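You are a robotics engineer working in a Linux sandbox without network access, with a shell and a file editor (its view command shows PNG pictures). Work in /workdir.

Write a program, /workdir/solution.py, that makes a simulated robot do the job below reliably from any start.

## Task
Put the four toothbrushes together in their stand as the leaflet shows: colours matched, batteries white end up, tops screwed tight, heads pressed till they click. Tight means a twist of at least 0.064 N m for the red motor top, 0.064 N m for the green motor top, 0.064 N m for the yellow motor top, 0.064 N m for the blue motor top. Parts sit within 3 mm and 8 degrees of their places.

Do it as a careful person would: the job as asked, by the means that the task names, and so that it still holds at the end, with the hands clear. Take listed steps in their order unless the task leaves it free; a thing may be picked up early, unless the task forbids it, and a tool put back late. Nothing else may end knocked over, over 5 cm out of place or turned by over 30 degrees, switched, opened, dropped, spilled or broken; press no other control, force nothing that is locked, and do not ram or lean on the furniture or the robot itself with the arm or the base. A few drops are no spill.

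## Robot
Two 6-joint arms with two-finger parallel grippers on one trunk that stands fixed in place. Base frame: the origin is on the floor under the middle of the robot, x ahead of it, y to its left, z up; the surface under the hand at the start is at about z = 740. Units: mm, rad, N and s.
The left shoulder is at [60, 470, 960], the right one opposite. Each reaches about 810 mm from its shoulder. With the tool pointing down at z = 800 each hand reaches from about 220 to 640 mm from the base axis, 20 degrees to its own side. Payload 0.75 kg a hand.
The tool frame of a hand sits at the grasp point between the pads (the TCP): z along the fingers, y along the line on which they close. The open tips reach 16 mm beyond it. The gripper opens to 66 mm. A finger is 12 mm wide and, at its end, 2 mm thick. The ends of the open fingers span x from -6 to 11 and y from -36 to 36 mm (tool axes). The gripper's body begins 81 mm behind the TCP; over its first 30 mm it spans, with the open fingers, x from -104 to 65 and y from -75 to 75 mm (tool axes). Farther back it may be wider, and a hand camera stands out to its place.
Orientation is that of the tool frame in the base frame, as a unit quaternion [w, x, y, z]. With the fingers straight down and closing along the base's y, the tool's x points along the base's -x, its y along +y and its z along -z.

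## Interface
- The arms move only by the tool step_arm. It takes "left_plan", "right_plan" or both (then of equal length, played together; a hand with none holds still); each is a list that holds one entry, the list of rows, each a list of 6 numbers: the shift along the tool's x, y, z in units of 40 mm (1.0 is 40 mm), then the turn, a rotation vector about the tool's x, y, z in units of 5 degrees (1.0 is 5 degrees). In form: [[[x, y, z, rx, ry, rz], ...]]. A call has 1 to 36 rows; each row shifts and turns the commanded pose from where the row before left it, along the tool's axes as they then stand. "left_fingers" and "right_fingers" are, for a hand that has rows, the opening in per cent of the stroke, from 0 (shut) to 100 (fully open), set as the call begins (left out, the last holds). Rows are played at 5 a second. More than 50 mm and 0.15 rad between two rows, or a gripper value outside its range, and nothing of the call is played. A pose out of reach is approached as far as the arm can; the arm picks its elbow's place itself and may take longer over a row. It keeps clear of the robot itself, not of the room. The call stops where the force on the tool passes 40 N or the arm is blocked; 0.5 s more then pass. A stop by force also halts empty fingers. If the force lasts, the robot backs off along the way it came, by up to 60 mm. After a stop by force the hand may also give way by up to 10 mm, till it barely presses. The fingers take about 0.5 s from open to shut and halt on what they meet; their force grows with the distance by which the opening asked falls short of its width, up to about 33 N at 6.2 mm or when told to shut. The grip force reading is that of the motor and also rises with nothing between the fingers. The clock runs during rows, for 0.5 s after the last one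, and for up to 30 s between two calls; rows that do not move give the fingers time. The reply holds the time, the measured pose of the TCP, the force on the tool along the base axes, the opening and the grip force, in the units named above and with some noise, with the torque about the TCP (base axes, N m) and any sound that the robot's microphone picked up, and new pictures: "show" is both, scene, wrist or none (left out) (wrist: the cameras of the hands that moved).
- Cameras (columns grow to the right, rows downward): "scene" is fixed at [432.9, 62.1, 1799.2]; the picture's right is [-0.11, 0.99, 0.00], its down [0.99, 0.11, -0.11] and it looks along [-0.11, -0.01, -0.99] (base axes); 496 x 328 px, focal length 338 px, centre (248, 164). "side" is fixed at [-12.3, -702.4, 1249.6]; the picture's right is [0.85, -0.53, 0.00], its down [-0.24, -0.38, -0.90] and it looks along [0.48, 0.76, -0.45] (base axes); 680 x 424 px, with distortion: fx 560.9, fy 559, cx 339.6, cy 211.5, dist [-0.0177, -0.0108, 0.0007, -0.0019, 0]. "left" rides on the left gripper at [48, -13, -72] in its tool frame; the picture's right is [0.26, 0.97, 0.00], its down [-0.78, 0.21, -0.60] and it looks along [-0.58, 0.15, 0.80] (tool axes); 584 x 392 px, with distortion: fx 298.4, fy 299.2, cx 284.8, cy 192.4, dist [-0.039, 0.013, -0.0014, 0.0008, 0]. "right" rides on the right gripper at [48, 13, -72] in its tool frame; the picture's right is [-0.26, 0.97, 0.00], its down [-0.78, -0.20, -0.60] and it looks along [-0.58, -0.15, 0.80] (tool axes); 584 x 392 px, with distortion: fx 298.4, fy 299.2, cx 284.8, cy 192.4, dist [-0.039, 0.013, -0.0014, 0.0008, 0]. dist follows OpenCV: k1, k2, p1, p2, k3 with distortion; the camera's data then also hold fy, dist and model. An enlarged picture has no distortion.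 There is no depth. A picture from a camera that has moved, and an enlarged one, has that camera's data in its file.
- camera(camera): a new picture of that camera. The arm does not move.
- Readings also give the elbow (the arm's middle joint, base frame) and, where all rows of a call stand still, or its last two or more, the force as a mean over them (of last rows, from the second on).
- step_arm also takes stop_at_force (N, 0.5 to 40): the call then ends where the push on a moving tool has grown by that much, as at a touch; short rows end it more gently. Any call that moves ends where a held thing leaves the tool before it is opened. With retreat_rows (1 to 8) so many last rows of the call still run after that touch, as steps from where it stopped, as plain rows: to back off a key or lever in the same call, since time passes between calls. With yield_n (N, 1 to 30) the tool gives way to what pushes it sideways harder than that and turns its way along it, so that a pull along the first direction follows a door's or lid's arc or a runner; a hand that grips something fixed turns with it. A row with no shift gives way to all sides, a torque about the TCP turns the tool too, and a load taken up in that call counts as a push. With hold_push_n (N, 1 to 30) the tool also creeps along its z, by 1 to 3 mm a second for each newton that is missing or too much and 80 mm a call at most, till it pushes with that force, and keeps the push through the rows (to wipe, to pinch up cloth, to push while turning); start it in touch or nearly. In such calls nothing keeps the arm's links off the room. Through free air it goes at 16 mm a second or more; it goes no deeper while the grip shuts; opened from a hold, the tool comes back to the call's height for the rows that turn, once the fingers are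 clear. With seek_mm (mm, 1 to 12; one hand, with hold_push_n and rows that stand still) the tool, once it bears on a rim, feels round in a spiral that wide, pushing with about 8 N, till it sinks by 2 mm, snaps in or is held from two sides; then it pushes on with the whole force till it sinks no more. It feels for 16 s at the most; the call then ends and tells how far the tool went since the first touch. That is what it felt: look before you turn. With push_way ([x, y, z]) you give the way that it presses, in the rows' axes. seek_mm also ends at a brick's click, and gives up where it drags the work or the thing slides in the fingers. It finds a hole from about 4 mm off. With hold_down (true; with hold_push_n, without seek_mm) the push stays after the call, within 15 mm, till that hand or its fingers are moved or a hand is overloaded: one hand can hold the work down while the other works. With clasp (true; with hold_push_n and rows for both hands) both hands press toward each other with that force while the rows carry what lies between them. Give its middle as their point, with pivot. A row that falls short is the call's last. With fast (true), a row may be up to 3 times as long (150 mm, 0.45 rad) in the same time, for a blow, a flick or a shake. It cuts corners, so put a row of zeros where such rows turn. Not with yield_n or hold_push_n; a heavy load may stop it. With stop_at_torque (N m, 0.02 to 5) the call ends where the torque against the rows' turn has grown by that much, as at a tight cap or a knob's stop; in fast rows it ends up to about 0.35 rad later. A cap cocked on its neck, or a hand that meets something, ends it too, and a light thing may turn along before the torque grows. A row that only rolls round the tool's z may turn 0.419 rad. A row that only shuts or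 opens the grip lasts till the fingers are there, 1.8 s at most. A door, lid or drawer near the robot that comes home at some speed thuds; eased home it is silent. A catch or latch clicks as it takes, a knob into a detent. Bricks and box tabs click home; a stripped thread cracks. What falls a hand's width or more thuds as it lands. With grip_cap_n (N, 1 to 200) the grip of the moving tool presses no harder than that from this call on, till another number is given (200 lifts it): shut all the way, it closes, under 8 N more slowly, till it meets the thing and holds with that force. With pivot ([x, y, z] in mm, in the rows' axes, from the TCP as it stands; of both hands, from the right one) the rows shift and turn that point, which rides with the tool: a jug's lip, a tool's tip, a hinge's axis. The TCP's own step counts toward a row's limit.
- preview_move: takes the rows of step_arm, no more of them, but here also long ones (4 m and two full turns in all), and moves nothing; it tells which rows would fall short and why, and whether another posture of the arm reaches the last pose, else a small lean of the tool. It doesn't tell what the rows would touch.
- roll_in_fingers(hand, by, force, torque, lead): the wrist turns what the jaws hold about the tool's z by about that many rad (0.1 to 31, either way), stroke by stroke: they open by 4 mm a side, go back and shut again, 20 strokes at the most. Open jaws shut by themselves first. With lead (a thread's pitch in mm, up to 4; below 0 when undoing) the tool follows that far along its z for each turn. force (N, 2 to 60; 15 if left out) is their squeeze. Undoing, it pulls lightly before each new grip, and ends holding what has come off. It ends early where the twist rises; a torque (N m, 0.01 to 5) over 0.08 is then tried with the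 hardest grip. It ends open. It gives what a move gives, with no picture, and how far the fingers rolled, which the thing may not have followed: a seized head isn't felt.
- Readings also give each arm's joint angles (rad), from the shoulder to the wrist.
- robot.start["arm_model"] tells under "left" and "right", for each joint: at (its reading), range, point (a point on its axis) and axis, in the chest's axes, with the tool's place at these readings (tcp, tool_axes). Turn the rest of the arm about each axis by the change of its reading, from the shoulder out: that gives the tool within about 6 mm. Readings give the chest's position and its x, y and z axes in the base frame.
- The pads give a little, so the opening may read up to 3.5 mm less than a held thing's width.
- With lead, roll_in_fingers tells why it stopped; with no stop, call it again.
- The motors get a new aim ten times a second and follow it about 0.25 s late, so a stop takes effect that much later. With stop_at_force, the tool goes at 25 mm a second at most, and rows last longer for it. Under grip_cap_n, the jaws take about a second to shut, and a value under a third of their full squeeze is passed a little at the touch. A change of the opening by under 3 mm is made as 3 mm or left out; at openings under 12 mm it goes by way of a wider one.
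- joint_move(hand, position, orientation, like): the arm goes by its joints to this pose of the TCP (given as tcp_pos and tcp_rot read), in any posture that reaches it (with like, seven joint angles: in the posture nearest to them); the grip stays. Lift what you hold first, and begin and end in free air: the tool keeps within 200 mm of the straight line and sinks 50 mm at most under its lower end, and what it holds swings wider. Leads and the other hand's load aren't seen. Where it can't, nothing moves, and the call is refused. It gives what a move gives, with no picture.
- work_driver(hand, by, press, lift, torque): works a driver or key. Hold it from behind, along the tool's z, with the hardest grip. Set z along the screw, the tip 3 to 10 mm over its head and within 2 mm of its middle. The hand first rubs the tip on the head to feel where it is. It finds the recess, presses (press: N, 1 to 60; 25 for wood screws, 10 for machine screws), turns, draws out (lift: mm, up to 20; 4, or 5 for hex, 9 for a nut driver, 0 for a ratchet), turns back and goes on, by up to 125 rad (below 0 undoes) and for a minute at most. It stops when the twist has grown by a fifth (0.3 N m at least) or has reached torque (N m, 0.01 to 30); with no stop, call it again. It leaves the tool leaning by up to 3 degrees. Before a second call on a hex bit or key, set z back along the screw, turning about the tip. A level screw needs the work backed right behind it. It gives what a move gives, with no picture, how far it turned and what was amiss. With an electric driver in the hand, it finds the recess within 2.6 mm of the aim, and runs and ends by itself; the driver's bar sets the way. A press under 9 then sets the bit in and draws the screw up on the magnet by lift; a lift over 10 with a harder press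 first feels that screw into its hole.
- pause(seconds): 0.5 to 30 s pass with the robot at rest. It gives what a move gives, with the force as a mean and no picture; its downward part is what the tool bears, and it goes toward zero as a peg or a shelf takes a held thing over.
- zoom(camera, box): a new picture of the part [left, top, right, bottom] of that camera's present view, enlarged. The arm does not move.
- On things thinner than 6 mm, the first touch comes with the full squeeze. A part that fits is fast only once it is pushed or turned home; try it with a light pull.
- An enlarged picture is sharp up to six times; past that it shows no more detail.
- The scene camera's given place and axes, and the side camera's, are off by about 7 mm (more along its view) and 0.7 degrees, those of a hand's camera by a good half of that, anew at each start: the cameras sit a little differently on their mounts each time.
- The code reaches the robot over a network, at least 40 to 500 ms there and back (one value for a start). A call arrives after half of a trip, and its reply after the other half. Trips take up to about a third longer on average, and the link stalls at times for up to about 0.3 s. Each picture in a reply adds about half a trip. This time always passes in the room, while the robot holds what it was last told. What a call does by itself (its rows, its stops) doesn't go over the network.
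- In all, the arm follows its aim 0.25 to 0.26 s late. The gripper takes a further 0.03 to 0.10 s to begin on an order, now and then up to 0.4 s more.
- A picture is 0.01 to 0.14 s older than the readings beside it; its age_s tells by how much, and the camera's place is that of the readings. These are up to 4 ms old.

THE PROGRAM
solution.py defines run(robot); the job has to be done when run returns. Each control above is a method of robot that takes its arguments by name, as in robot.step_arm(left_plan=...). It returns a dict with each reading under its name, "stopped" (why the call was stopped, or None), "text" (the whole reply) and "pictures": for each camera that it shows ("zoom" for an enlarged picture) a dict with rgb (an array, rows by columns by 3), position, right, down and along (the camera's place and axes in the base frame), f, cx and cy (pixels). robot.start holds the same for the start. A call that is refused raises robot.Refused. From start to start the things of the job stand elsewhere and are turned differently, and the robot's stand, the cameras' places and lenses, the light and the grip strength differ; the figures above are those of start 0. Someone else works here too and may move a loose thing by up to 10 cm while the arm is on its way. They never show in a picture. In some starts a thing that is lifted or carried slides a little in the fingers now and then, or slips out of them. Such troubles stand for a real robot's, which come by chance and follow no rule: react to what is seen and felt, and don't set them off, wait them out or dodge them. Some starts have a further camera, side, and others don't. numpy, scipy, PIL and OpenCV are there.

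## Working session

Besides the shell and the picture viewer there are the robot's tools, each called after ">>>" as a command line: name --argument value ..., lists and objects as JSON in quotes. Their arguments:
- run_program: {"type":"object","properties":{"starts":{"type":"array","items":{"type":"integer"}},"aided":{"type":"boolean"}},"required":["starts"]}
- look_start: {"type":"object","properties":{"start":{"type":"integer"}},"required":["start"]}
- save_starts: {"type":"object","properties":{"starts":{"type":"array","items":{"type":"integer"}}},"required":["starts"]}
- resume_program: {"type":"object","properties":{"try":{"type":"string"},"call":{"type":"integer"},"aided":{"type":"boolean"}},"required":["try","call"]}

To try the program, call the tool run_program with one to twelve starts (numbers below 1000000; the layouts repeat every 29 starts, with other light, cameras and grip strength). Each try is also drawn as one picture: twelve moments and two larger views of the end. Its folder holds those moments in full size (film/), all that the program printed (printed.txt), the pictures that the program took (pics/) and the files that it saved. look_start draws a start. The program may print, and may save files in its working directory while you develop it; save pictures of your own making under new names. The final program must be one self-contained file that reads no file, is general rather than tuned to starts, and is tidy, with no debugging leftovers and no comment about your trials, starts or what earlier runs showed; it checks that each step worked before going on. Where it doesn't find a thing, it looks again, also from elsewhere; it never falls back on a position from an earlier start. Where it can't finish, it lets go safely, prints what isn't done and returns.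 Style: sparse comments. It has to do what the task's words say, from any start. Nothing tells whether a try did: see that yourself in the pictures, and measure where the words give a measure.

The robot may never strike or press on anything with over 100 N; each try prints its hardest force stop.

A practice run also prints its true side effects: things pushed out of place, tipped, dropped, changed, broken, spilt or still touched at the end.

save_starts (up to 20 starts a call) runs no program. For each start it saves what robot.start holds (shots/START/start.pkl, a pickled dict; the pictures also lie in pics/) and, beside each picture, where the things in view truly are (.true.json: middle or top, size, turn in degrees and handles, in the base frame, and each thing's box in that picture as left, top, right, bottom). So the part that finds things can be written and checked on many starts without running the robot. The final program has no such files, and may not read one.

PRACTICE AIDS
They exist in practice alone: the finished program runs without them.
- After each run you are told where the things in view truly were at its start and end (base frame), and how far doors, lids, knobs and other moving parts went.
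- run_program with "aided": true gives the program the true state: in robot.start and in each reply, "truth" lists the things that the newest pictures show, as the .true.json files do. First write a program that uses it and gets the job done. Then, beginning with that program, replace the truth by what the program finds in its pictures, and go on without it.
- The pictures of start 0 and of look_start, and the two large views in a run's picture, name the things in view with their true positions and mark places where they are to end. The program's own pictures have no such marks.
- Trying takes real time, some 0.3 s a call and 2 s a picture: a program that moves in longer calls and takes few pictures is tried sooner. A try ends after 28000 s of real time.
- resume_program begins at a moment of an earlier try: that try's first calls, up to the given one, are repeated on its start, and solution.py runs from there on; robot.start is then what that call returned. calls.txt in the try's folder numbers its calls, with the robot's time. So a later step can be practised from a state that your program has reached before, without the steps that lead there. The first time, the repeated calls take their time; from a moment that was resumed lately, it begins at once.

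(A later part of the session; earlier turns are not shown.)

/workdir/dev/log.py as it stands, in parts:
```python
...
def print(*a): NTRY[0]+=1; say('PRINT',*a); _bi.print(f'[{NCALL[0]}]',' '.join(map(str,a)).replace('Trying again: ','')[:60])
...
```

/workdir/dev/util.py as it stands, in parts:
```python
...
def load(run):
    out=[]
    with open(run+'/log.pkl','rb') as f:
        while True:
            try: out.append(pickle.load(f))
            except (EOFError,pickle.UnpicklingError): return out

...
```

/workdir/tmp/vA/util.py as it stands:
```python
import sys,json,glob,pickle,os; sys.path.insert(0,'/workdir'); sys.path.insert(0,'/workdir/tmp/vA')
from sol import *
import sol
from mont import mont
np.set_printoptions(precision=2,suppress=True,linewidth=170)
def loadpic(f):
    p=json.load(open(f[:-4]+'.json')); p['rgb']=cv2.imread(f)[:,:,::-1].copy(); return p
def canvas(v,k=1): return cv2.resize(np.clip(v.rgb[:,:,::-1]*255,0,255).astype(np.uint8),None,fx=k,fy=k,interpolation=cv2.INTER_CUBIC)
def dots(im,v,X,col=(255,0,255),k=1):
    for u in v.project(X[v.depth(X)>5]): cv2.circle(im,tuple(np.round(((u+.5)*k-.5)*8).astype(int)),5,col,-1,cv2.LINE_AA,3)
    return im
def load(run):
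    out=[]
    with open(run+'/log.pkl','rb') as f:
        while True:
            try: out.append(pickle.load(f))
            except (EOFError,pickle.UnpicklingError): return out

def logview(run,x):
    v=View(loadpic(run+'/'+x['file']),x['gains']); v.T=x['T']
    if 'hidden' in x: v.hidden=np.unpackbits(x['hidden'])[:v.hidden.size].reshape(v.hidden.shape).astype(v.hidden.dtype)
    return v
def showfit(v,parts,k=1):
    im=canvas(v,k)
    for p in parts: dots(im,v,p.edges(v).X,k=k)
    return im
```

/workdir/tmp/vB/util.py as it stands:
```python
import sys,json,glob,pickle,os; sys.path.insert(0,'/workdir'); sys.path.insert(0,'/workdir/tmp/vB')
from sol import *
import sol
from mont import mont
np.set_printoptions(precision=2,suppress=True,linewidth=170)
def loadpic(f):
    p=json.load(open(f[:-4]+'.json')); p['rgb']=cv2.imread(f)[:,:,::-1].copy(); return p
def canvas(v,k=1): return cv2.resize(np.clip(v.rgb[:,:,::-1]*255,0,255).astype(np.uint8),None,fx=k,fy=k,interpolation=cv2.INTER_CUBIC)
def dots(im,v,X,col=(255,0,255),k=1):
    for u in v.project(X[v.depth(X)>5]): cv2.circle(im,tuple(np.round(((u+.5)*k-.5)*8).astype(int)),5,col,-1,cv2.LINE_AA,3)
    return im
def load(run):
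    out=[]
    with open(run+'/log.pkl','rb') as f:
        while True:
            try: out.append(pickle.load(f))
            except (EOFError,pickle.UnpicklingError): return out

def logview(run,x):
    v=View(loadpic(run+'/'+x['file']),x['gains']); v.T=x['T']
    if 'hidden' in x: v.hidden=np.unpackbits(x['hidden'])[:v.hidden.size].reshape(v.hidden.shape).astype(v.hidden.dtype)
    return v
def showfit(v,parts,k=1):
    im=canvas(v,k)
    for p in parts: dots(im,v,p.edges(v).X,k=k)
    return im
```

```bash
cd /workdir && cat dev/fv.py | head -60; cat src/40_arm.py
```

```text
# fv.py RUN SCALE COLS n[:tag] ...  shows logged fits
from util import *
run=glob.glob('/workdir/runs/'+sys.argv[1]+'*')[0]; L=load(run); k=float(sys.argv[2]); cols=int(sys.argv[3]); ims=[]
for a in sys.argv[4:]:
    n,_,tag=a.partition(':')
    if tag=='pic':
        im=cv2.imread(run+'/pics/'+[x for x in L if x['kind']=='call' and x['n']==int(n)][0]['file']); cv2.putText(im,a,(5,20),0,.6,(255,255,255),2); ims.append(im); continue
    for x in L:
        if x['kind']=='fit' and x['n']==int(n) and (x['tag']==tag or not tag and x['tag']!='held0'):
            v=logview(run,x); im=showfit(v,x['parts']); cv2.putText(im,f"{n} {x['tag']}",(5,20),0,.6,(255,255,255),2); ims.append(im)
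ims=[cv2.resize(i,(int(584*k),int(392*k)),interpolation=cv2.INTER_AREA) for i in ims]
while len(ims)%cols: ims.append(0*ims[0])
cv2.imwrite('/workdir/tmp/m.png',np.vstack([np.hstack(ims[i:i+cols]) for i in range(0,len(ims),cols)]))


# ---------------------------------------------------------------- arms

UPPER_ARM, FOREARM, HAND = np.array([59.55, 0, 300]), 300.0, 199.744
TOOL = rot_y(np.pi / 2)
DOWN = rot_y(np.pi)
STROKE = 66.0
JOINTS = [0, 1, 3, 4, 5, 6]
# calibration: shift of the base, joint offsets, sag of the joints per N m, camera mount
SPREAD = np.r_[[12, 12, 6], np.array([2, 1, 1, 4, 2, 3]) * DEG,
               np.array([1e-3, 0.04, 0.08, 0.5, 0.5, 0.5]) * DEG, [4, 4, 6], [0.45 * DEG] * 3]
SOFTNESS = 1e-3 / np.array([200, 270, 450, 150, 300, 20])
SLACK = certainty([0.3, 0.3, 0.3, 0.07, 0.07, 0.07])


class Link:
    """The robot, its latest readings, and whether a click has been heard."""

    def __init__(self, robot):
        self.robot, self.readings, self.clicked = robot, robot.start, False

    def call(self, control, **arguments):
        try:
            reply = getattr(self.robot, control)(**arguments)
        except self.robot.Refused as refusal:
            raise Trouble(f'{control} was refused: {refusal}') from None
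        if 'left_tcp_pos' in reply:
            self.readings = reply
        self.clicked = self.clicked or bool(re.search('heard:.*(snap|click)', reply['text']))
        return reply


class Arm:
    """An arm with its calibration. q are true joint angles, read and command those of the motors."""

    def __init__(self, link, side):
        self.link, self.side, self.sign = link, side, 1 if side == 'right' else -1
        start = link.readings
        model = start['arm_model'][side]
        self.shoulder = np.add(start['chest position'], model['point'][1]).round()
        self.low, self.high = np.array(model['range'])[JOINTS].T
        self.mount = inv(self.read_pose()) @ camera_pose(start['pictures'][side])
        self.fix, self.spread = np.zeros(len(SPREAD)), np.diag(SPREAD ** 2)
        self.sightings = []
        self.opening, self.held, self.hold = STROKE, None, None
        self.nudge, self.doubt = np.zeros(3), 4 * np.eye(3)
        self.refresh()
        self.command, self.sense, self.wider = self.read, np.ones(6), np.zeros(6)

    def reading(self, name):
        return self.link.readings[f'{self.side}_{name}']

    def read_pose(self):
        return pose(Rotation.from_quat(np.roll(self.reading('tcp_rot'), -1)).as_matrix(),
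                    self.reading('tcp_pos'))

    def chain(self, q):
        """The tool's pose, a point on each joint's axis, and the axes."""
        s = self.sign
        R1 = rot_z(s * q[0])
        elbow = self.shoulder + R1 @ rot_y(q[1]) @ UPPER_ARM
        R3 = R1 @ rot_y(q[1] + q[2] - np.pi / 2)
        wrist = elbow + FOREARM * R3[:, 0]
        R5 = R3 @ rot_x(s * q[3]) @ rot_y(q[4])
        T = pose(R5 @ rot_x(s * q[5]) @ TOOL, wrist + HAND * R5[:, 0])
        return (T, np.array([self.shoulder, self.shoulder, elbow, wrist, wrist, wrist]),
                np.array([s * UP, R1[:, 1], R1[:, 1], s * R3[:, 0], R5[:, 1], s * R5[:, 0]]))

    def jacobian(self, q, about):
        _, points, axes = self.chain(q)
        return np.vstack([np.cross(axes, about - self.base - points).T, axes.T])

    def weight(self, q):
        """Roughly the torque of gravity at each joint."""
        T, points, axes = self.chain(q)
        moment = np.zeros((6, 3))
        for mass, centre, joints in ((0.8, 0.3 * points[1] + 0.7 * points[2], 2),
                                     (0.8, points[2:4].mean(0), 3),
                                     (0.9, apply(T, [-8, 0, -105]), 6)):
            moment[:joints] += mass * (centre - points[:joints])
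        return 0.00981 * (moment[:, 0] * axes[:, 1] - moment[:, 1] * axes[:, 0])

    def error(self, q):
        return self.fix[3:9] + self.fix[9:15] * self.weight(q)

    @property
    def base(self):
        return self.fix[:3] + self.nudge

    def tool(self, q):
        return shifted(self.chain(q)[0], self.base)

    @property
    def camera(self):
        """The camera's pose in the tool's axes."""
        return self.mount @ pose(exp_rot(self.fix[18:]), self.fix[15:18])

    def solve_all(self, T):
        """Joint angles for poses of the tool, and the room that they leave to every limit."""
        x, y, z = np.moveaxis(T[..., :3, 3] - self.base - HAND * T[..., :3, 2] - self.shoulder, -1, 0)
        a, r = norm(UPPER_ARM), np.hypot(x, y)
        d = np.hypot(r, z)
        lean = np.arctan2(r, z) - np.arccos(np.clip((a * a + d * d - FOREARM ** 2) / (2 * a * d), -1, 1))
        heading, pitch = np.arctan2(y, x), np.arctan2(a * np.cos(lean) - z, r - a * np.sin(lean))
        M = np.swapaxes(rot_z(heading) @ rot_y(pitch), -1, -2) @ T[..., :3, :3] @ TOOL.T
        q2, s = lean - np.arctan2(UPPER_ARM[0], UPPER_ARM[2]), self.sign
        q = np.stack([s * heading, q2, pitch + np.pi / 2 - q2, s * np.arctan2(M[..., 1, 0], -M[..., 2, 0]),
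                      np.arccos(np.clip(M[..., 0, 0], -1, 1)), s * np.arctan2(M[..., 0, 1], M[..., 0, 2])], -1)
        motors = q - self.fix[3:9]
        room = np.minimum(motors - self.low, self.high - motors).min(-1)
        return q, np.min([room, (a + FOREARM - 1 - d) / 100, (r - 110) / 200, (q[..., 4] - 0.2) / 2], 0)

    def solve(self, T, margin=0.05):
        q, room = self.solve_all(T)
        return q if room > margin else None

    def refresh(self):
        """Take in the readings; the tool's pose adds digits to the joint angles."""
        q, T = np.array(self.reading('joint angles'))[JOINTS], self.read_pose()
        model = self.chain(q)[0]
        scale = np.array([10] * 3 + [1600] * 3)
        J = self.jacobian(q, model[:3, 3] + self.base) * scale[:, None]
        self.read = q + np.linalg.solve(J.T @ J + np.eye(6) * 1e7,
                                        J.T @ (twist(model, T, model[:3, 3]) * scale))
        self.q = self.read + self.error(self.read)
        self.T = self.tool(self.q)
        if self.held:
            self.held.T = self.T @ self.hold

    def balls(self, opening=0):
        """The hand and what it holds, in the tool's axes."""
        hand = hand_balls(max(self.reading('gripper_width'), opening), self.sign)
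        return np.vstack([hand, self.held.balls(self.hold)]) if self.held else hand

    def bulk(self, *poses):
        """The forearm and the hand as balls, as they stand and at more poses."""
        balls = []
        for T in (self.T, *poses):
            elbow, wrist = self.chain(self.solve_all(T)[0])[1][2:4] + self.base
            balls += [np.c_[np.linspace(elbow, wrist, 8), np.full(8, 42)], placed(T, self.balls())]
        return np.vstack(balls)

    def aim(self, target, distance, R, down=-0.25):
        """The pose with these axes from which the camera sees the target ahead of the fingers."""
        C = self.camera
        return pose(R, target - R @ (distance * C[:3, :3] @ unit([0, down, 1]) + C[:3, 3]))

    def correct(self, shift):
        """Take the hand to lie this far from where it was thought to be, until it travels on."""
        self.nudge = self.nudge + shift
        self.refresh()

    def camera_at(self, read):
        """The camera's true pose at these motor angles and its change with the calibration."""
        q = read + self.error(read)
        T = self.tool(q) @ self.camera
        J = self.jacobian(q, T[:3, 3])
        return T, np.hstack([np.eye(6, 3), J, J * self.weight(read), np.kron(np.eye(2), T[:3, :3])])

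    def learn(self, read, T, H, g):
        """Add a sighting of the stand and fit the calibration to all of them."""
        slack = H @ np.linalg.inv(H + SLACK)
        self.sightings.append((read, T, H - slack @ H, g - slack @ g))
        self.nudge = np.zeros(3)
        for _ in range(4 if len(self.sightings) < 10 else 1):
            A, b = np.diag(SPREAD ** -2.0), -self.fix / SPREAD ** 2
            for read, T, H, g in self.sightings:
                model, J = self.camera_at(read)
                off = twist(T, model, T[:3, 3])
                trust = 1 if len(self.sightings) < 10 else 1 / (1 + off @ H @ off / 60)
                A, b = A + trust * J.T @ H @ J, b + trust * J.T @ (g - H @ off)
            self.spread = np.linalg.inv(A)
            self.fix = self.fix + self.spread @ b
        self.refresh()

    def lag(self, q, sense):
        """How far friction leaves the motors from their command as they turn up (1) or down (-1)."""
        load = self.weight(q)[1]
        return np.where(sense > 0, [-2.3, -1.3 * load, -5.5, -2, 0.5, -3],
                        [2.3, 3.7 * load, 2.5, 2, 4, 3]) * 1e-3 - sense * self.wider

    def follow(self, path, opening=None, rest=0, free=True, **options):
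        """Go through true joint angles, one to a row, with commands that take up the friction."""
        at, before, commands = self.read, self.sense, [self.command]
        for q in path:
            want = q - self.error(q)
            moves = np.abs(want - at) > 8e-4
            self.sense = np.where(moves, np.sign(want - at), self.sense)
            at = np.where(moves, want, at)
            commands.append(np.where(moves, at - self.lag(q, self.sense), commands[-1]))
        reply = self.play(commands + commands[-1:] * rest, opening, **options)
        if free:
            surprise = (self.read - at) * (commands[-1] != commands[0])
            self.command = self.command + 0.55 * surprise
            self.wider = np.clip(self.wider - 0.06 * surprise * (self.sense - before), -1.5e-3, 6e-3)
        return reply

    def play(self, commands, opening=None, show=None, **options):
        """Send a chain of motor commands, of which the first is the present one."""
        rows, A = [], self.chain(commands[0])[0]
        for a, b in zip(commands, commands[1:]):
            D, roll = inv(A) @ self.chain(b)[0], (a == b)[:5].all()
            count = int(max(norm(D[:3, 3]) / 44, norm(log_rot(D[:3, :3])) / (0.4 if roll else 0.135))) + 1
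            for k in range(1, count + 1):
                B = self.chain(a + (b - a) * k / count)[0]
                D, A = inv(A) @ B, B
                rows.append(np.r_[D[:3, 3] / 40, log_rot(D[:3, :3]) / (5 * DEG)].round(9).tolist())
        if opening is not None and not self.held:
            self.opening = float(np.clip(opening, 0, STROKE))
            options[f'{self.side}_fingers'] = 100 * self.opening / STROKE
        rows = rows or [[0.0] * 6]
        while rows:
            batch, rows = rows[:36], rows[36:]
            if show and not rows:
                options['show'] = show
            reply = self.link.call('step_arm', **{f'{self.side}_plan': [batch]}, **options)
            if reply['stopped']:
                break
        self.refresh()
        self.command = commands[-1]
        if reply['stopped']:
            self.command = self.read
        elif 'hold_push_n' in options:
            self.recover_command(A[:3, :3])
        if reply['stopped'] and 'hold_push_n' not in options:
            raise Trouble(reply['stopped'])
        return reply

    def recover_command(self, R):
        """A push has moved the command. It has kept its axes R; the joints with little play tell the rest."""
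        guess = self.read - self.lag(self.q, self.sense)
        J = self.jacobian(guess, np.zeros(3))[3:]
        gain = J.T * np.array([2, 14, 6, 3, 3, 4])[:, None] ** 2
        self.command = guess + gain @ np.linalg.solve(J @ gain, log_rot(R @ self.chain(guess)[0][:3, :3].T))

    def straight(self, T, step=20, start=None):
        """Joint angles along the straight way to a pose, or None."""
        A = self.T if start is None else start
        d = twist(A, T, A[:3, 3])
        count = int(max(norm(d[:3]) / step, norm(d[3:]) / 0.1)) + 1
        path = [self.solve(twisted(A, d * k / count, A[:3, 3]), -0.05) for k in range(count + 1)]
        if any(q is None for q in path) or np.abs(np.diff(path, axis=0)).max() > 0.6:
            return None
        return path[1:]

    def swing(self, q, start=None):
        """Joint angles along an even turn of all joints, easing out at the end."""
        q0 = self.q if start is None else start
        poses = [self.chain(q0 + (q - q0) * t)[0] for t in np.linspace(0, 1, 7)]
        steps = np.array([twist(a, b, a[:3, 3]) for a, b in zip(poses, poses[1:])])
        count = int(6 * max(norm(steps[:, :3]).max() / 40, norm(steps[:, 3:]).max() / 0.13)) + 1
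        return [q0 + (q - q0) * t for t in np.r_[1:count, count - 0.3, count] / count]

    def foot(self, T):
        """The point that fine moves are for: the foot of the held part, else the grasp point."""
        return (T @ self.hold if self.held else T)[:3, 3]

    def line(self, T, step=20, **options):
        """Go straight. The shoulder has much play, so the other joints spare it a small turn back."""
        path = self.straight(T, step)
        if path is None:
            raise Trouble('the straight way is out of reach')
        ahead = (np.array(path)[:, 1] - self.q[1]) * self.sense[1]
        behind = np.maximum.accumulate(np.maximum(ahead, 0)) - ahead
        if behind.max() < 0.01:
            K = np.linalg.inv(self.jacobian(path[-1], self.foot(T))) * [0.15, 0.15, 0.7, 0.01, 0.01, 0.01]
            path = path + np.outer(behind * self.sense[1], K @ K[1] / (K[1] @ K[1]))
        return self.follow(path, **options)

    def settle(self, T, step, across, along, way=UP, **options):
        """Go to a pose, and correct till it is met closely enough across a way and along it."""
        self.line(T, step, rest=1, **options)
        for count in range(7):
            off = self.foot(T) - self.foot(self.T)
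            if norm(np.cross(off, way)) < across and abs(off @ way) < along or count > 2 and norm(off) < along + 6:
                return
            self.line(shifted(T, -np.clip(off @ way, -along / 2, along / 2) * way), rest=1)
        raise Trouble(f'the {self.side} hand does not get to its place')

    def close(self, width, force=200):
        self.follow([], opening=0, rest=3, grip_cap_n=force)
        if not self.grips(width):
            raise Trouble('the fingers did not close on the part')

    def grips(self, width):
        return -3.5 < self.reading('gripper_width') - width < 1.5

    def open(self, opening):
        self.held = None
        self.follow([], opening=opening, rest=2)

    def bear_down(self, force, path=(), rest=0, **options):
        """Keep pushing straight down, through a path or at rest. The shoulder's play is taken up first."""
        self.sense = np.where(np.arange(6) == 1, 1, self.sense)
        play = (self.read - self.lag(self.q, self.sense) - self.command) * (np.arange(6) == 1)
        if play[1] > 0.008:
            self.play([self.command, self.command + play])
        return self.follow(path, rest=rest, free=False, hold_push_n=force,
                           push_way=(-self.T[2, :3]).tolist(), **options)

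    def draw(self, poses, rest):
        """Go through some poses while bearing down lightly, and go on bearing down."""
        path, start = [], self.T
        for T in poses:
            T = shifted(T, (self.foot(self.T) - self.foot(T))[2] * UP)
            leg, start = self.straight(T, 1.6, start), T
            if leg is None:
                raise Trouble('the straight way is out of reach')
            path += leg
        path = np.array(path)
        path[:, 1] = np.maximum.accumulate(np.maximum(path[:, 1], self.q[1]))
        self.bear_down(2.5, [self.q] * 2 + list(path), rest)

    def press(self, forces, depth):
        """Press straight down with one force after the other, till it clicks or has sunk by a depth; then ease off."""
        start, trim = self.T, np.zeros(6)
        J = self.jacobian(self.q, start[:3, 3])
        self.sense = np.where(J[2] < 0, 1, -1)
        lag = self.lag(self.q, self.sense)
        for force in forces:
            if self.link.clicked or start[2, 3] - self.T[2, 3] > depth:
                break
            T = shifted(start, (self.T[2, 3] - start[2, 3]) * UP)
            q = self.solve_all(T)[0]
            try:
                self.play([self.command] + [q - self.error(q) - lag - force * SOFTNESS * J[2] + trim] * 3)
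            except Trouble:
                break
            trim += 0.7 * np.linalg.solve(J, twist(self.T, T, T[:3, 3]) * [1, 1, 0, 1, 1, 1])
        self.play([self.command] + [self.read - lag] * 2)
```

```bash
cd /workdir && ./lv 035_start132 385 520 "view " | cut -c1-190 | head -120
```

```text
[385 798s]    settle [-0.5 -0.3  0.6] n 3 bend 1.25
[389 807s]    bear 2.50  moved [ 5.1  6.  -2.1] foot [ 2.  -0.9 82.8] F [0.9, 0.6, 4.6] Tq [0.0, 0.12, -0.14]
[391 807s]    align left [0. 0. 0.] [0.0]
[391 807s]    align right [0. 0. 0.] [0.08]
[391 807s]    held True foot [-0.2  0.5 -0.4] turn [ 0.9 -0.1 -0. ] [0.77] [0.64, 0.8] TRUE [486.0, 100.0, 880.0] t1 y101.0
[396 811s]    align left [0. 0. 0.] [0.0]
[396 811s]    align right [0. 0. 0.] [0.05]
[396 811s]    held True foot [0.2 0.  0.1] turn [ 0.4 -0.1  0. ] [0.79] [0.56, 0.87] TRUE [481.0, 97.0, 894.0] t6 y101.0
[397 813s]    settle [-0.4  0.4 -1.2] n 1 bend 1.27
[401 822s]    bear 2.50  moved [ 5.1  5.8 -1.3] foot [-0.1 -0.9 81.5] F [-0.6, 1.9, 6.7] Tq [0.03, 0.13, -0.17]
[402 838s]     > ['the left tool went since the first touch: [-2.8, -1.7, -2.0]']
[402 838s]    bear 4 3 moved [-2.6 -1.8 -2. ] foot [-2.5 -3.1 79.5] F [8.0, -2.8, 7.8] Tq [-0.04, -0.09, -0.12]
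[404 838s]    align left [0. 0. 0.] [0.07]
[404 838s]    align right [0. 0. 0.] [0.14]
[404 838s]    held True foot [-0.5  2.5  0.4] turn [ 5. -0. -0.] [0.73] [0.64, 0.76] TRUE [482.0, 98.0, 878.0] t4 y101.0
[405 840s]    !! offer the red top does not go in
[408 848s]   offer
[408 848s]    draw way [0.7 0.7 0. ] lean 7.00
[409 854s]    watch right from [-116. -110.   96.]
[410 854s]    align right [0. 0. 0.] [0.0]
[410 854s]    align left [0. 0. 0.] [0.02]
[410 854s]    held True foot [ 0.3  0.  -0.3] turn [0.5 0.  0. ] [0.77] [0.65, 0.83] TRUE [488.0, 103.0, 914.0] t1 y101.0
[410 854s]    draw way [0.7 0.7 0. ] lean 7.00
[414 857s]    align left [0. 0. 0.] [0.0]
[414 857s]    align right [0. 0. 0.] [0.0]
[414 857s]    held True foot [-0.3 -0.2  0. ] turn [-0.1 -0.1 -0. ] [0.77] [0.67, 0.8] TRUE [479.0, 98.0, 893.0] t6 y101.0
[416 860s]    settle [ 0.1 -0.2  1.8] n 2 bend 1.28
[420 868s]    bear 2.50  moved [ 5.2  5.5 -1.2] foot [ 0.8 -0.3 81.1] F [-1.1, 0.3, 7.0] Tq [0.03, -0.02, -0.04]
[421 885s]     > ['the left tool went since the first touch: [-1.0, -0.4, -4.7]']
[421 885s]    bear 4 3 moved [-0.9 -0.3 -4.7] foot [-0.3 -0.9 76.5] F [8.3, -3.5, 7.5] Tq [-0.17, -0.04, -0.1]
[423 885s]    align left [0. 0. 0.] [0.04]
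[423 885s]    align right [0. 0. 0.] [0.0]
[423 885s]    held True foot [0.1 1.1 0.3] turn [ 2.4 -0.5 -0. ] [0.72] [0.72, 0.68] TRUE [484.0, 100.0, 874.0] t1 y101.0
[426 889s]   align right [0. 0. 0.] [0.13]
[426 889s]  inspect red top True [0.4 0.7 8.7] [ 2.4  1.  -9.7] [0.37, 0.37, 0.52, 0.25] TRUE [482.0, 97.0, 877.0] t5 y101.0
[426 889s]  !! mount the red top is not in its place
[426 889s] PRINT Trying again: the red top is not in its place.
[426 889s] let_go
[426 889s] === MOUNT top red brush
[426 889s]  plan red top left cost 3.18 take 10 give 10 open 36.00 tip s 20.15 
[429 902s]  measure red top True moved [-1.8 -2.4  0.5] tilt 4 nudge [-0.2 -0.1  0.3] [0.64, 0.11, 0.61, 0.05, 0.67, 0.78, 0.78, 0.78] TRUE [482.0, 97.0, 877.0] t4 y100.0
[429 902s]  plan red top left cost 2.78 take 10 give 10 open 36.00 tip s 20.15 
[430 904s]  settle [-2.  -1.4 -3.2] n 1 bend 0.79
[434 910s]  settle [-0.6 -0.1  1.1] n 4 bend 0.88
[435 911s]  settle [1.1 0.9 0.6] n 1 bend 0.90
[436 912s]  closed 25.10 32.90
[437 914s]  insert
[438 915s]   offer
[438 915s]    draw way [ 0.7 -0.7  0. ] lean 7.00
[439 921s]    watch right from [ -49. -171.   65.]
[440 921s]    align right [0. 0. 0.] [0.0]
[440 921s]    align left [0. 0. 0.] [0.0]
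[440 921s]    held True foot [-0.3  0.9  0.9] turn [ 1.9 -0.3 -0. ] [0.62] [0.68, 0.53] TRUE [482.0, 100.0, 908.0] t2 y110.0
[440 921s]    draw way [ 0.7 -0.7  0. ] lean 7.00
[444 924s]    align left [0. 0. 0.] [0.0]
[444 924s]    align right [0. 0. 0.] [0.04]
[444 924s]    held True foot [-0.2  0.4 -0.4] turn [-0.  -0.1  0. ] [0.65] [0.68, 0.6] TRUE [480.0, 104.0, 895.0] t8 y109.0
[445 925s]    settle [-0.2 -0.5 -0.2] n 1 bend 1.17
[449 934s]    bear 2.50  moved [ 5.2 -4.5 -1.2] foot [ 0.3 -0.4 79.4] F [-4.8, 4.5, 2.2] Tq [-0.07, -0.18, 0.01]
[451 934s]    align left [0. 0. 0.] [0.0]
[451 934s]    align right [0. 0. 0.] [0.12]
[451 934s]    held True foot [-2.   0.8  0.4] turn [ 4.2  5.4 -0.1] [0.77] [0.78, 0.73] TRUE [487.0, 98.0, 877.0] t8 y108.0
[456 938s]    align left [0. 0. 0.] [0.0]
[456 938s]    align right [0. 0. 0.] [0.04]
[456 938s]    held True foot [0.1 0.5 0. ] turn [ 0.3  0.2 -0. ] [0.7] [0.71, 0.66] TRUE [482.0, 104.0, 893.0] t6 y108.0
[457 940s]    settle [0.9 0.1 1.3] n 1 bend 1.31
[461 948s]    bear 2.50  moved [ 5.4 -5.  -2.6] foot [ 1.1 -0.4 76.3] F [-2.0, 2.7, 5.1] Tq [-0.04, -0.04, 0.01]
[463 948s]    align left [0. 0. 0.] [0.0]
[463 948s]    align right [0. 0. 0.] [0.15]
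[463 948s]    held True foot [-1.1 -0.4  0.5] turn [ 0.2  1.3 -0. ] [0.74] [0.77, 0.67] TRUE [485.0, 100.0, 874.0] t2 y107.0
[466 952s]   align right [0. 0. 0.] [0.16]
[468 961s]   watch left from [ 12. 177.  74.]
[469 961s]   align left [0. 0. 0.] [0.08]
[469 961s]  inspect red top True [0.5 0.2 5.7] [ 0.4 -0.3 18.8] [0.51, 0.48, 0.34, 0.43] TRUE [482.0, 101.0, 876.0] t0 y107.0
[469 961s] === run_down red brush
[471 970s]  align left [ 2.3 -2.  -0.9] [0.61]
[472 971s]  settle [-1.7  0.4 -3. ] n 1 bend 0.62
[473 973s]  settle [-0.6 -1.1  1.6] n 1 bend 0.73
[474 975s]  closed 25.30 33.10
[475 978s]  bear 3  moved [ 0.3 -2.2 -2.8] F [-4.2, 1.5, 4.4] Tq [-0.07, -0.31, 0.17]
[480 987s]  settle [ 0.3 -0.7 -1.6] n 3 bend 0.74
[481 988s]  closed 24.40 33.30
[483 993s]  bear 3  moved [ 2.7 -1.1 -0.6] F [6.4, -6.3, 12.3] Tq [0.12, 0.13, 0.15]
[487 1001s]  settle [ 0.7 -0.7  0.1] n 2 bend 0.73
[488 1003s]  closed 24.60 32.90
[489 1006s]  bear 3  moved [3.4 0.9 0.2] F [2.5, -1.7, 5.3] Tq [0.02, -0.04, 0.1]
[492 1013s]  settle [ 0.5  0.1 -0.3] n 1 bend 0.72
[493 1014s]  closed 24.40 32.60
[494 1018s]  bear 3  moved [2.  1.1 0.5] F [-2.5, 2.7, 0.9] Tq [-0.23, -0.14, 0.14]
[496 1021s] === tighten red brush
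[496 1021s]  hold left 60 63.00 turn 48 45.00 6.22
[497 1030s]  align left [0. 0. 0.] [0.16]
[501 1034s]  settle [-1.9 -2.6 -2.1] n 4 bend 1.17
[507 1041s]   > ['stopped in row 2 (left hand): the force on the tool passed its limit at 40 N (the readings are from after the stop); the commanded pose is now the mea']
[507 1041s]   !! settle stopped in row 2 (left hand): the force on the tool passed its limit at 40 N (the readings are from after the stop); the commanded pose is now the measured one
[507 1041s]  !! tighten stopped in row 2 (left hand): the force on the tool passed its limit at 40 N (the readings are from after the stop); the commanded pose is now the measured one
[507 1041s] PRINT Trying again: stopped in row 2 (left hand): the force on the tool passed its limit at 40 N (the readings are from after the stop); the commanded pose is now the measured on
[507 1041s] let_go
[508 1042s]  > ['stopped in row 3 (left hand): the held thing left the tool; the commanded pose is now the measured one']
[508 1042s] === tighten red brush
[508 1042s]  hold left 60 63.00 turn 48 45.00 6.22
[509 1046s]  align left [0. 0. 0.] [0.05]
[510 1048s] Traceback (most recent call last):
[510 1048s] END wall 9544.50 cpu 83.49
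```

```bash
cd /workdir/dev && export OMP_NUM_THREADS=1 OPENBLAS_NUM_THREADS=1 && python3 fv.py 035_start132 0.75 3 391:held 404:held 426:inspect 469:inspect 2>&1 | tail -3; ../lv 035_start132 0 385 "view \|settle\|plan " | grep -n "red\|PRINT\|!!" | cut -c1-200 | head -40; cat ../runs/035_start132/printed.txt | tail -20
```

```text
2:[43 117s] found 20 of 20 blue top[ 489 -173  790]t0 yellow top[ 611 -298  754]t88 green top[647 324 754]t89 red top[546 344 754]t89 blue handle[ 557 -303  790]t0 yellow handle[ 498 -312  790]t0 gree
15:[72 182s] === MOUNT handle red brush
16:[75 193s]  measure red handle True moved [-2.   0.6  0.1] tilt 1 nudge [0.  0.  0.9] [0.26, 0.72, 0.36, 0.32, 0.2, 0.76, 0.76, 0.72] TRUE [638.0, 249.0, 780.0] t0 y-129.0
26:[96 228s]  inspect red handle True [-0.6 -0.   0.5] [-0.2 -0.1  3.8] [0.94, 0.94, 0.51, 0.59, 0.72, 0.86] TRUE [483.0, 100.0, 798.0] t0 y-154.0
50:[146 336s]     > ['the right tool went since the first touch: [-3.7, -5.1, -19.4]', 'stopped in row 3 (right hand): it sank and bears again, or is held from two sides; the commanded pose is now the
72:[182 404s] === MOUNT battery red brush
172:[363 757s] === MOUNT top red brush
173:[366 769s]  measure red top True moved [-3.1 -5.   4.4] tilt 81 nudge [ 0.   0.  -0.4] [0.8, 0.32, 0.09, 0.8, 0.4, 0.8, 0.8, 0.65] TRUE [558.0, 347.0, 758.0] t82 y158.0
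[426] the red top is not in its place.
[507] stopped in row 2 (left hand): the force on the tool passed i
CRASH RuntimeError('dev limit')
```

View /workdir/tmp/m.png

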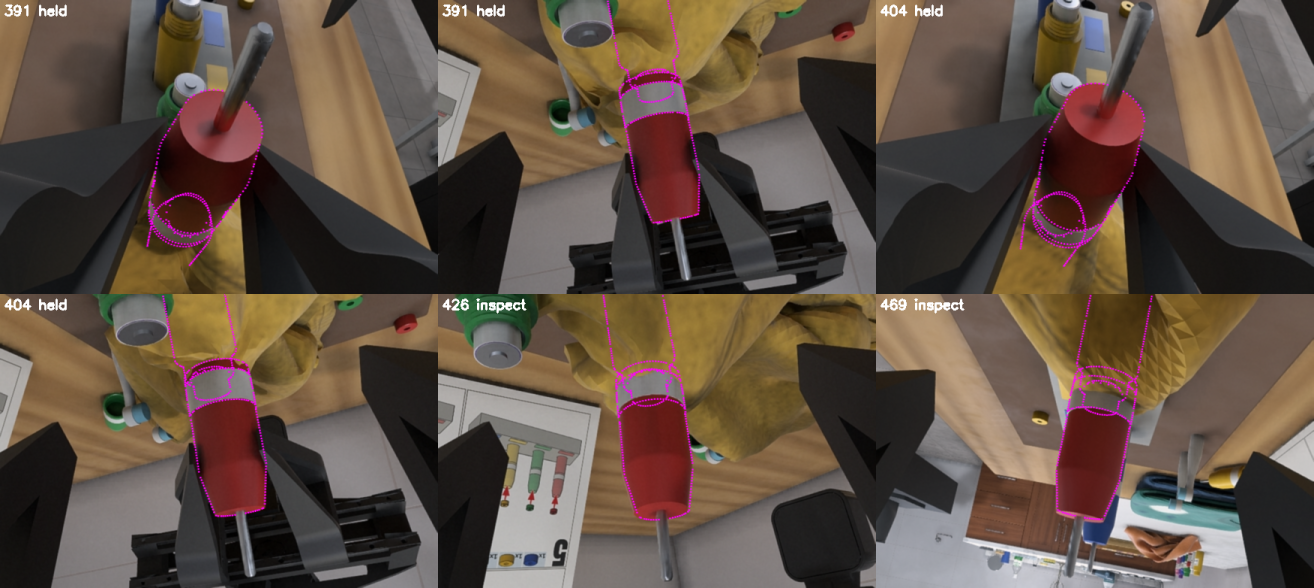

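```bash
cd /workdir/dev && export OMP_NUM_THREADS=1 OPENBLAS_NUM_THREADS=1 && ../lv 035_start132 360 386 "view " | cut -c1-200; ls ../runs/035_start132 | head -30; python3 - <<'E'
from util import *
L=load('/workdir/runs/035_start132')
for x in L:
    if x['kind']=='call' and 355<x['n']<392: print(x['n'],x.get('name'),x.get('file'), list(x.keys()) if x['n']==356 else '')
E
```

```text
[363 757s] plan red top left cost 5.78 take -70 give -70 open 36.00 tip s 26.58 
[363 757s] === MOUNT top red brush
[363 757s]  plan red top left cost 5.78 take -70 give -70 open 36.00 tip s 26.58 
[366 769s]  measure red top True moved [-3.1 -5.   4.4] tilt 81 nudge [ 0.   0.  -0.4] [0.8, 0.32, 0.09, 0.8, 0.4, 0.8, 0.8, 0.65] TRUE [558.0, 347.0, 758.0] t82 y158.0
[366 769s]  plan red top left cost 4.68 take -60 give -60 open 36.00 tip s 25.00 
[367 772s]  settle [ 0.8  1.3 -4. ] n 1 bend 0.88
[369 775s]  settle [ 0.8 -0.2  2.5] n 2 bend 0.92
[373 779s]  settle [1.2 2.  1.7] n 4 bend 0.94
[374 780s]  closed 24.40 33.20
[375 782s]  insert
[376 786s]   offer
[376 786s]    draw way [0.7 0.7 0. ] lean 7.00
[377 792s]    watch right from [ -48. -168.   67.]
[378 792s]    align right [0. 0. 0.] [0.02]
[378 792s]    align left [0. 0. 0.] [0.2]
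[378 792s]    held True foot [-0.6  0.5 -1.1] turn [ 0.1  0.3 -0. ] [0.61] [0.56, 0.61] TRUE [484.0, 100.0, 909.0] t2 y101.0
[378 792s]    draw way [0.7 0.7 0. ] lean 7.00
[382 795s]    align left [0. 0. 0.] [0.0]
[382 795s]    align right [0. 0. 0.] [0.05]
[382 795s]    held True foot [ 0.1  0.8 -0.2] turn [ 1.6 -1.4 -0. ] [0.77] [0.57, 0.85] TRUE [478.0, 98.0, 891.0] t9 y101.0
[385 798s]    settle [-0.5 -0.3  0.6] n 3 bend 1.25
calls.txt
film
film.png
log.pkl
log.txt
pics
printed.txt
solution.py
state_121.pkl
state_160.pkl
state_182.pkl
state_205.pkl
state_229.pkl
state_253.pkl
state_295.pkl
state_324.pkl
state_363.pkl
state_426.pkl
state_43.pkl
state_469.pkl
state_496.pkl
state_508.pkl
state_72.pkl
state_96.pkl
356 step_arm None ['kind', 'n', 'name', 'kw', 'r', 'file', 'wall']
357 step_arm None 
358 step_arm None 
359 zoom 406_zoom.png 
360 step_arm None 
361 step_arm None 
362 step_arm None 
363 step_arm None 
364 step_arm None 
365 step_arm 413_left.png 
366 zoom 414_zoom.png 
367 step_arm None 
368 step_arm None 
369 step_arm None 
370 step_arm None 
371 step_arm None 
372 step_arm None 
373 step_arm None 
374 step_arm None 
375 step_arm None 
376 step_arm None 
377 step_arm 425_right.png 
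378 camera 426_left.png 
379 step_arm None 
380 step_arm None 
381 zoom 430_zoom.png 
382 zoom 431_zoom.png 
383 step_arm None 
384 step_arm None 
385 step_arm None 
386 step_arm None 
387 step_arm None 
388 step_arm None 
389 step_arm None 
390 zoom 439_zoom.png 
391 zoom 440_zoom.png 
```

```bash
cd /workdir/dev && export OMP_NUM_THREADS=1 OPENBLAS_NUM_THREADS=1 && python3 - <<'E'
import cv2, numpy as np, glob
r='/workdir/runs/035_start132/pics/'
fs=sorted(glob.glob(r+'*scene.png'))[:1]+[r+'413_left.png',r+'414_zoom.png',r+'425_right.png',r+'426_left.png']+sorted(glob.glob(r+'*side.png'))[:1]
ims=[cv2.resize(cv2.imread(f),(500,336)) for f in fs]
while len(ims)%3: ims.append(0*ims[0])
cv2.imwrite('/workdir/tmp/m.png',np.vstack([np.hstack(ims[i:i+3]) for i in range(0,len(ims),3)]))
print(fs)
E
cat ../src/50_finding.py
```

```text
['/workdir/runs/035_start132/pics/000_scene.png', '/workdir/runs/035_start132/pics/413_left.png', '/workdir/runs/035_start132/pics/414_zoom.png', '/workdir/runs/035_start132/pics/425_right.png', '/workdir/runs/035_start132/pics/426_left.png', '/workdir/runs/035_start132/pics/000_side.png']


# ---------------------------------------------------------------- finding things

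def grid(x, y, spacing):
    return np.mgrid[x[0]:x[1]:spacing, y[0]:y[1]:spacing, 0:1].reshape(3, -1).T


def around(point, radius, spacing):
    return grid(*(point[:2, None] + [-radius, radius]), spacing)


class Evidence:
    """The colours that some views show beside the things that are known."""

    def __init__(self, views, known=()):
        self.views, self.free, self.layers = views, [], {}
        for view in views:
            mask = view.hidden.copy()
            for thing in known:
                thing.paint(view, mask, 1)
            self.free.append(np.float32(mask == 0))

    def share(self, name, middles, offsets, normals=None):
        """For each middle, the share of the points around it that are seen in a colour."""
        total = np.zeros((len(middles), 2))
        for k, view in enumerate(self.views):
            inside = np.flatnonzero(view.frames(view.project(middles), -view.f * norm(offsets).max() / 300))
            if (k, name) not in self.layers:
                self.layers[k, name] = cv2.merge([self.free[k] * view.map(name), self.free[k]])
            for chunk in np.array_split(inside, len(inside) // 20000 + 1) if len(inside) else ():
                v = (np.float32((middles[chunk] - view.eye) @ view.T[:3, :3])[:, None]
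                     + np.float32(offsets @ view.T[:3, :3]))
                uv = v[..., :2] * (view.f / np.maximum(v[..., 2:], 1)) + view.centre
                seen = cv2.remap(self.layers[k, name], np.float32(uv), None, cv2.INTER_NEAREST)
                weight = np.ones(seen.shape[:2]) if normals is None else 2 * ramp(
                    unit(view.eye - middles[chunk]) @ normals.T, 0.1, 0.4)
                total[chunk] += (weight[:, None] @ seen)[:, 0] / len(offsets)
        return total[:, 0] / (total[:, 1] + 0.15 * np.sqrt(len(self.views)) + len(self.views) / 30)


class Leaflet:
    """The leaflet that leans back behind the mat; its pose is that of its lower edge."""
    HALF, BACK, HIGH = 210, 145, 262

    def __init__(self, views, stand):
        evidence, best = Evidence(views, [stand]), -1
        spots = apply(stand.T, grid((125, 300), (-250, 250), 5)) + (TABLE + 5) * UP
        slope = unit([self.BACK, 0, self.HIGH])
        for yaw in np.arange(-20, 21, 4) * DEG:
            R = stand.T[:3, :3] @ rot_z(yaw)
            inner, outer = (np.array([y * EY + d * slope for y in np.linspace(-190, 190, 7)] + [
                side * (self.HALF - d) * EY + t * slope for side in (-1, 1) for t in (20, 60, 110, 170)]) @ R.T
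                for d in (6, -12))
            score = evidence.share('light', spots, inner) - evidence.share('light', spots, outer)
            if score.max() > best:
                best, self.T = score.max(), pose(R, spots[score.argmax()])

    def distance(self, X):
        L = apply(inv(self.T), X)
        return np.max([L @ unit([-self.HIGH, 0, self.BACK]), np.abs(L[..., 1]) - self.HALF,
                       L[..., 2] - self.HIGH, -L[..., 0]], 0) - 4

    def paint(self, view, mask, grow=0):
        if apply(inv(self.T), view.eye) @ [-self.HIGH, 0, self.BACK] < 0:
            view.paint(mask, apply(self.T, [[t * self.BACK, y * self.HALF, t * self.HIGH]
                                            for t in (0, 1) for y in (-1, 1)]), grow)


def cloth_outline(view):
    """The patches in the colours of the towel and the shirt that are too large to be parts."""
    outline = np.zeros_like(view.hidden)
    for name, breadth in (('towel', 10), ('shirt', 3)):
        mask = np.uint8(cv2.blur(view.map(name), (7, 7)) > 0.4) & (view.hidden == 0)
        for contour in cv2.findContours(mask, cv2.RETR_EXTERNAL, cv2.CHAIN_APPROX_SIMPLE)[0]:
            scale = view.f / view.depth(view.cast(contour.mean((0, 1)), MAT + 30))
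            if cv2.contourArea(contour) > 1500 * scale ** 2:
                patch = cv2.drawContours(0 * mask, [cv2.convexHull(contour) if name == 'shirt' else contour], 0, 1, -1)
                cut = not view.shows(contour[:, 0] + np.array([[[4, 4]], [[-4, -4]]]), 0).all()
                if distance_transform_edt(patch).max() > (2 if cut else 3) * breadth * scale:
                    outline |= cv2.dilate(patch, np.ones((5, 5), np.uint8))
    return outline


class Cloths:
    """The space that the towel and the shirt take up, carved from their outlines."""
    CELL, CORNER, SIZE = 8, np.array([150, -700, TABLE + 4]), (88, 184, 24)

    def __init__(self, views):
        X = self.CORNER + self.CELL * np.moveaxis(np.indices(self.SIZE), 0, -1)
        seen, outlined, tinted, towel = np.zeros((4,) + self.SIZE)
        for view in views:
            uv, outline = view.project(X), cloth_outline(view)
            visible, tint = view.shows(uv), cv2.blur(view.map('towel') + view.map('shirt'), (9, 9)) > 0.2
            seen, outlined = seen + visible, outlined + visible * view.at(outline, uv)
            tinted += visible * view.at(outline | tint, uv)
            towel += visible * view.at(view.map('towel') - view.map('shirt'), uv)
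            view.hidden |= outline
        solid = np.cumprod((tinted > 0.65 * seen) & (outlined > 0.2 * seen)
                           & (X[..., 2] < TABLE + np.where(towel > 0, 105, 40)), 2)
        solid[-1, -1, -1] = 1
        self.field = self.CELL * distance_transform_edt(1 - solid)

    def distance(self, X):
        cells = np.clip(np.round((X - self.CORNER) / self.CELL), 0, np.subtract(self.SIZE, 1)).astype(int)
        return self.field[cells[..., 0], cells[..., 1], cells[..., 2]]


def rests(kind):
    """The ways in which a part can rest, and how likely each is."""
    yaws = rot_z(np.arange(0, 360, 15) * DEG)
    lying = yaws @ rot_y(np.pi / 2)
    ways = {'head': [(yaws[::2], 1)],
            'ring': [(yaws[:1], 1), (lying[:12:2], 0.85), (yaws[::2] @ rot_y(50 * DEG), 0.8)],
            'top': [(yaws[:1], 1), (lying, 1)]}.get(kind, [(yaws[:1], 1), (lying, 1), ([DOWN], 0.7)])
    return [(R, odds) for group, odds in ways for R in group]


def lying_heads(evidence, spots, stand):
    """A lying head mostly hides its bristles, so it is sought as a white bar on darker ground."""
    def stands_out(inside, outside):
        return evidence.share('bright', spots, inside) - evidence.share('bright', spots, outside)

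    for view in evidence.views:
        stand.mark_bright(view)
    spots = spots[np.argsort(-stands_out(circle(0, 2, count=4)[0], circle(0, 18, count=12)[0]))[:300]]
    widths = [(-22, 4.5), (-14, 4.5), (-6, 4.5), (2, 4), (10, 3), (18, 1.5), (26, 1.5), (37, 4)]
    inside, outside = (np.array([(0, side * (y + margin), z) for z, y in widths for side in (-1, 1)]) for margin in (0, 6))
    outside = np.vstack([outside, [[0, 0, -30], [0, 0, 49]] * 2])
    for R in rot_z(np.arange(0, 360, 10) * DEG) @ rot_y(-87 * DEG):
        score = stands_out(inside @ R.T, outside @ R.T)
        yield from ((max(score[k], 0), 0.6, pose(R, spots[k] - 25 * R[:, 2])) for k in np.argsort(-score)[:10])


def guesses(part, evidence, spots):
    """Poses of rest at the spots, with how well they explain the colours in the views and their odds."""
    X, normals, names = part.surface()
    found, likely, hull = [], {}, part.hull()
    for R, odds in rests(part.kind):
        low, high = (hull @ R[2]).min(), (hull @ R[2]).max()
        # the lower flank of a standing part mirrors the table
        true_colour = (X @ R[2] > low + 0.4 * (high - low)) | (names == 'white') | (high - low < 40)
        key = X[true_colour & (names == part.colour)].mean(0)
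        height = key @ R[2] - low
        level = round(height / 4)
        if level not in likely:
            out = np.vstack([circle(0, 1, count=4)[0], [UP] if height < 20 else np.zeros((0, 3))])
            score = evidence.share(part.colour, spots + height * UP, 4 * out, out)
            best = np.argsort(-score)[:300]
            likely[level] = spots[best[score[best] > 0.1]]
        middles, score = likely[level] + height * UP, 1
        for name in set(names):
            own = true_colour & (names == name)
            share = evidence.share(name, middles, (X[own] - key) @ R.T, normals[own] @ R.T)
            score = score * share ** (1 if name == part.colour else 0.5)
        found += [(score[k], odds, pose(R, middles[k] - R @ key)) for k in np.argsort(-score)[:25]]
    return found


def resting(part, shift, lift):
    """What is known of a part that rests somewhere near its present pose."""
    lean = 0.3 if abs(part.axis[2]) > 0.99 else 8
    return certainty([shift, shift, lift, lean, lean, 15])


def search(kind, colour, views, spots, stand, others, known=(), least=0.1):
    """The part that the views show best at one of the spots, or None."""
    spots = spots + np.outer(stand.ground(spots), UP)
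    found = guesses(Part(kind, colour, np.eye(4)), Evidence(views, [stand, *others, *known]), spots)
    if kind == 'head':
        found += lying_heads(Evidence(views, [*others, *known]), spots + 8 * UP, stand)
    best, tried = (None, least), []
    for score, odds, T in sorted(found, key=lambda guess: -guess[0] * guess[1]):
        part, weight = Part(kind, colour, T), np.sqrt(score) * odds
        if len(tried) == (6 if kind != 'ring' else 10):
            break
        if weight < best[1] or any(norm(part.middle - p) < 12 and part.axis @ a > 0.85 for p, a in tried):
            continue
        tried.append((part.middle, part.axis))
        sharp = [view.f / norm(view.eye - part.middle) * view.shows(view.project(part.hull())).mean() ** 2
                 for view in views]
        clear = [views[k] for k in np.argsort(sharp)[::-1][:4] if sharp[k] > 0.1]
        share = fit_part(part, clear, resting(part, 5, 2), (5, 3, 2, 1.2), others) if clear else 0
        if weight * share > best[1]:
            best = (part, weight * share)
    return best[0]


def slides(arm, views, others):
    """Poses between the fingers that explain the colours in the views, the best first."""
    part, evidence, found = arm.held, Evidence(views, others), []
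    X, normals, names = part.surface()
    X, pad = X - part.length / 2 * UP, apply(arm.T, 9 * UP)
    for tip in np.arange(-96, 97, 12) * DEG:
        R = arm.T[:3, :3] @ rot_y(tip) @ arm.hold[:3, :3]
        reach = np.array([WIDTH[part.kind] / 2 + 3, part.length / 2 + 6])
        steps = grid(*np.c_[-reach, reach], 2.5)
        middles = pad + steps[:, :2] @ [np.cross(arm.T[:3, 1], R[:, 2]), R[:, 2]]
        score = np.prod([evidence.share(name, middles, X[names == name] @ R.T, normals[names == name] @ R.T)
                         for name in set(names)], 0)
        found += [(score[k], pose(R, middles[k] - part.length / 2 * R[:, 2])) for k in np.argsort(-score)[[0, 6]]]
    return [T for _, T in sorted(found, key=lambda guess: -guess[0])[:8]]
```

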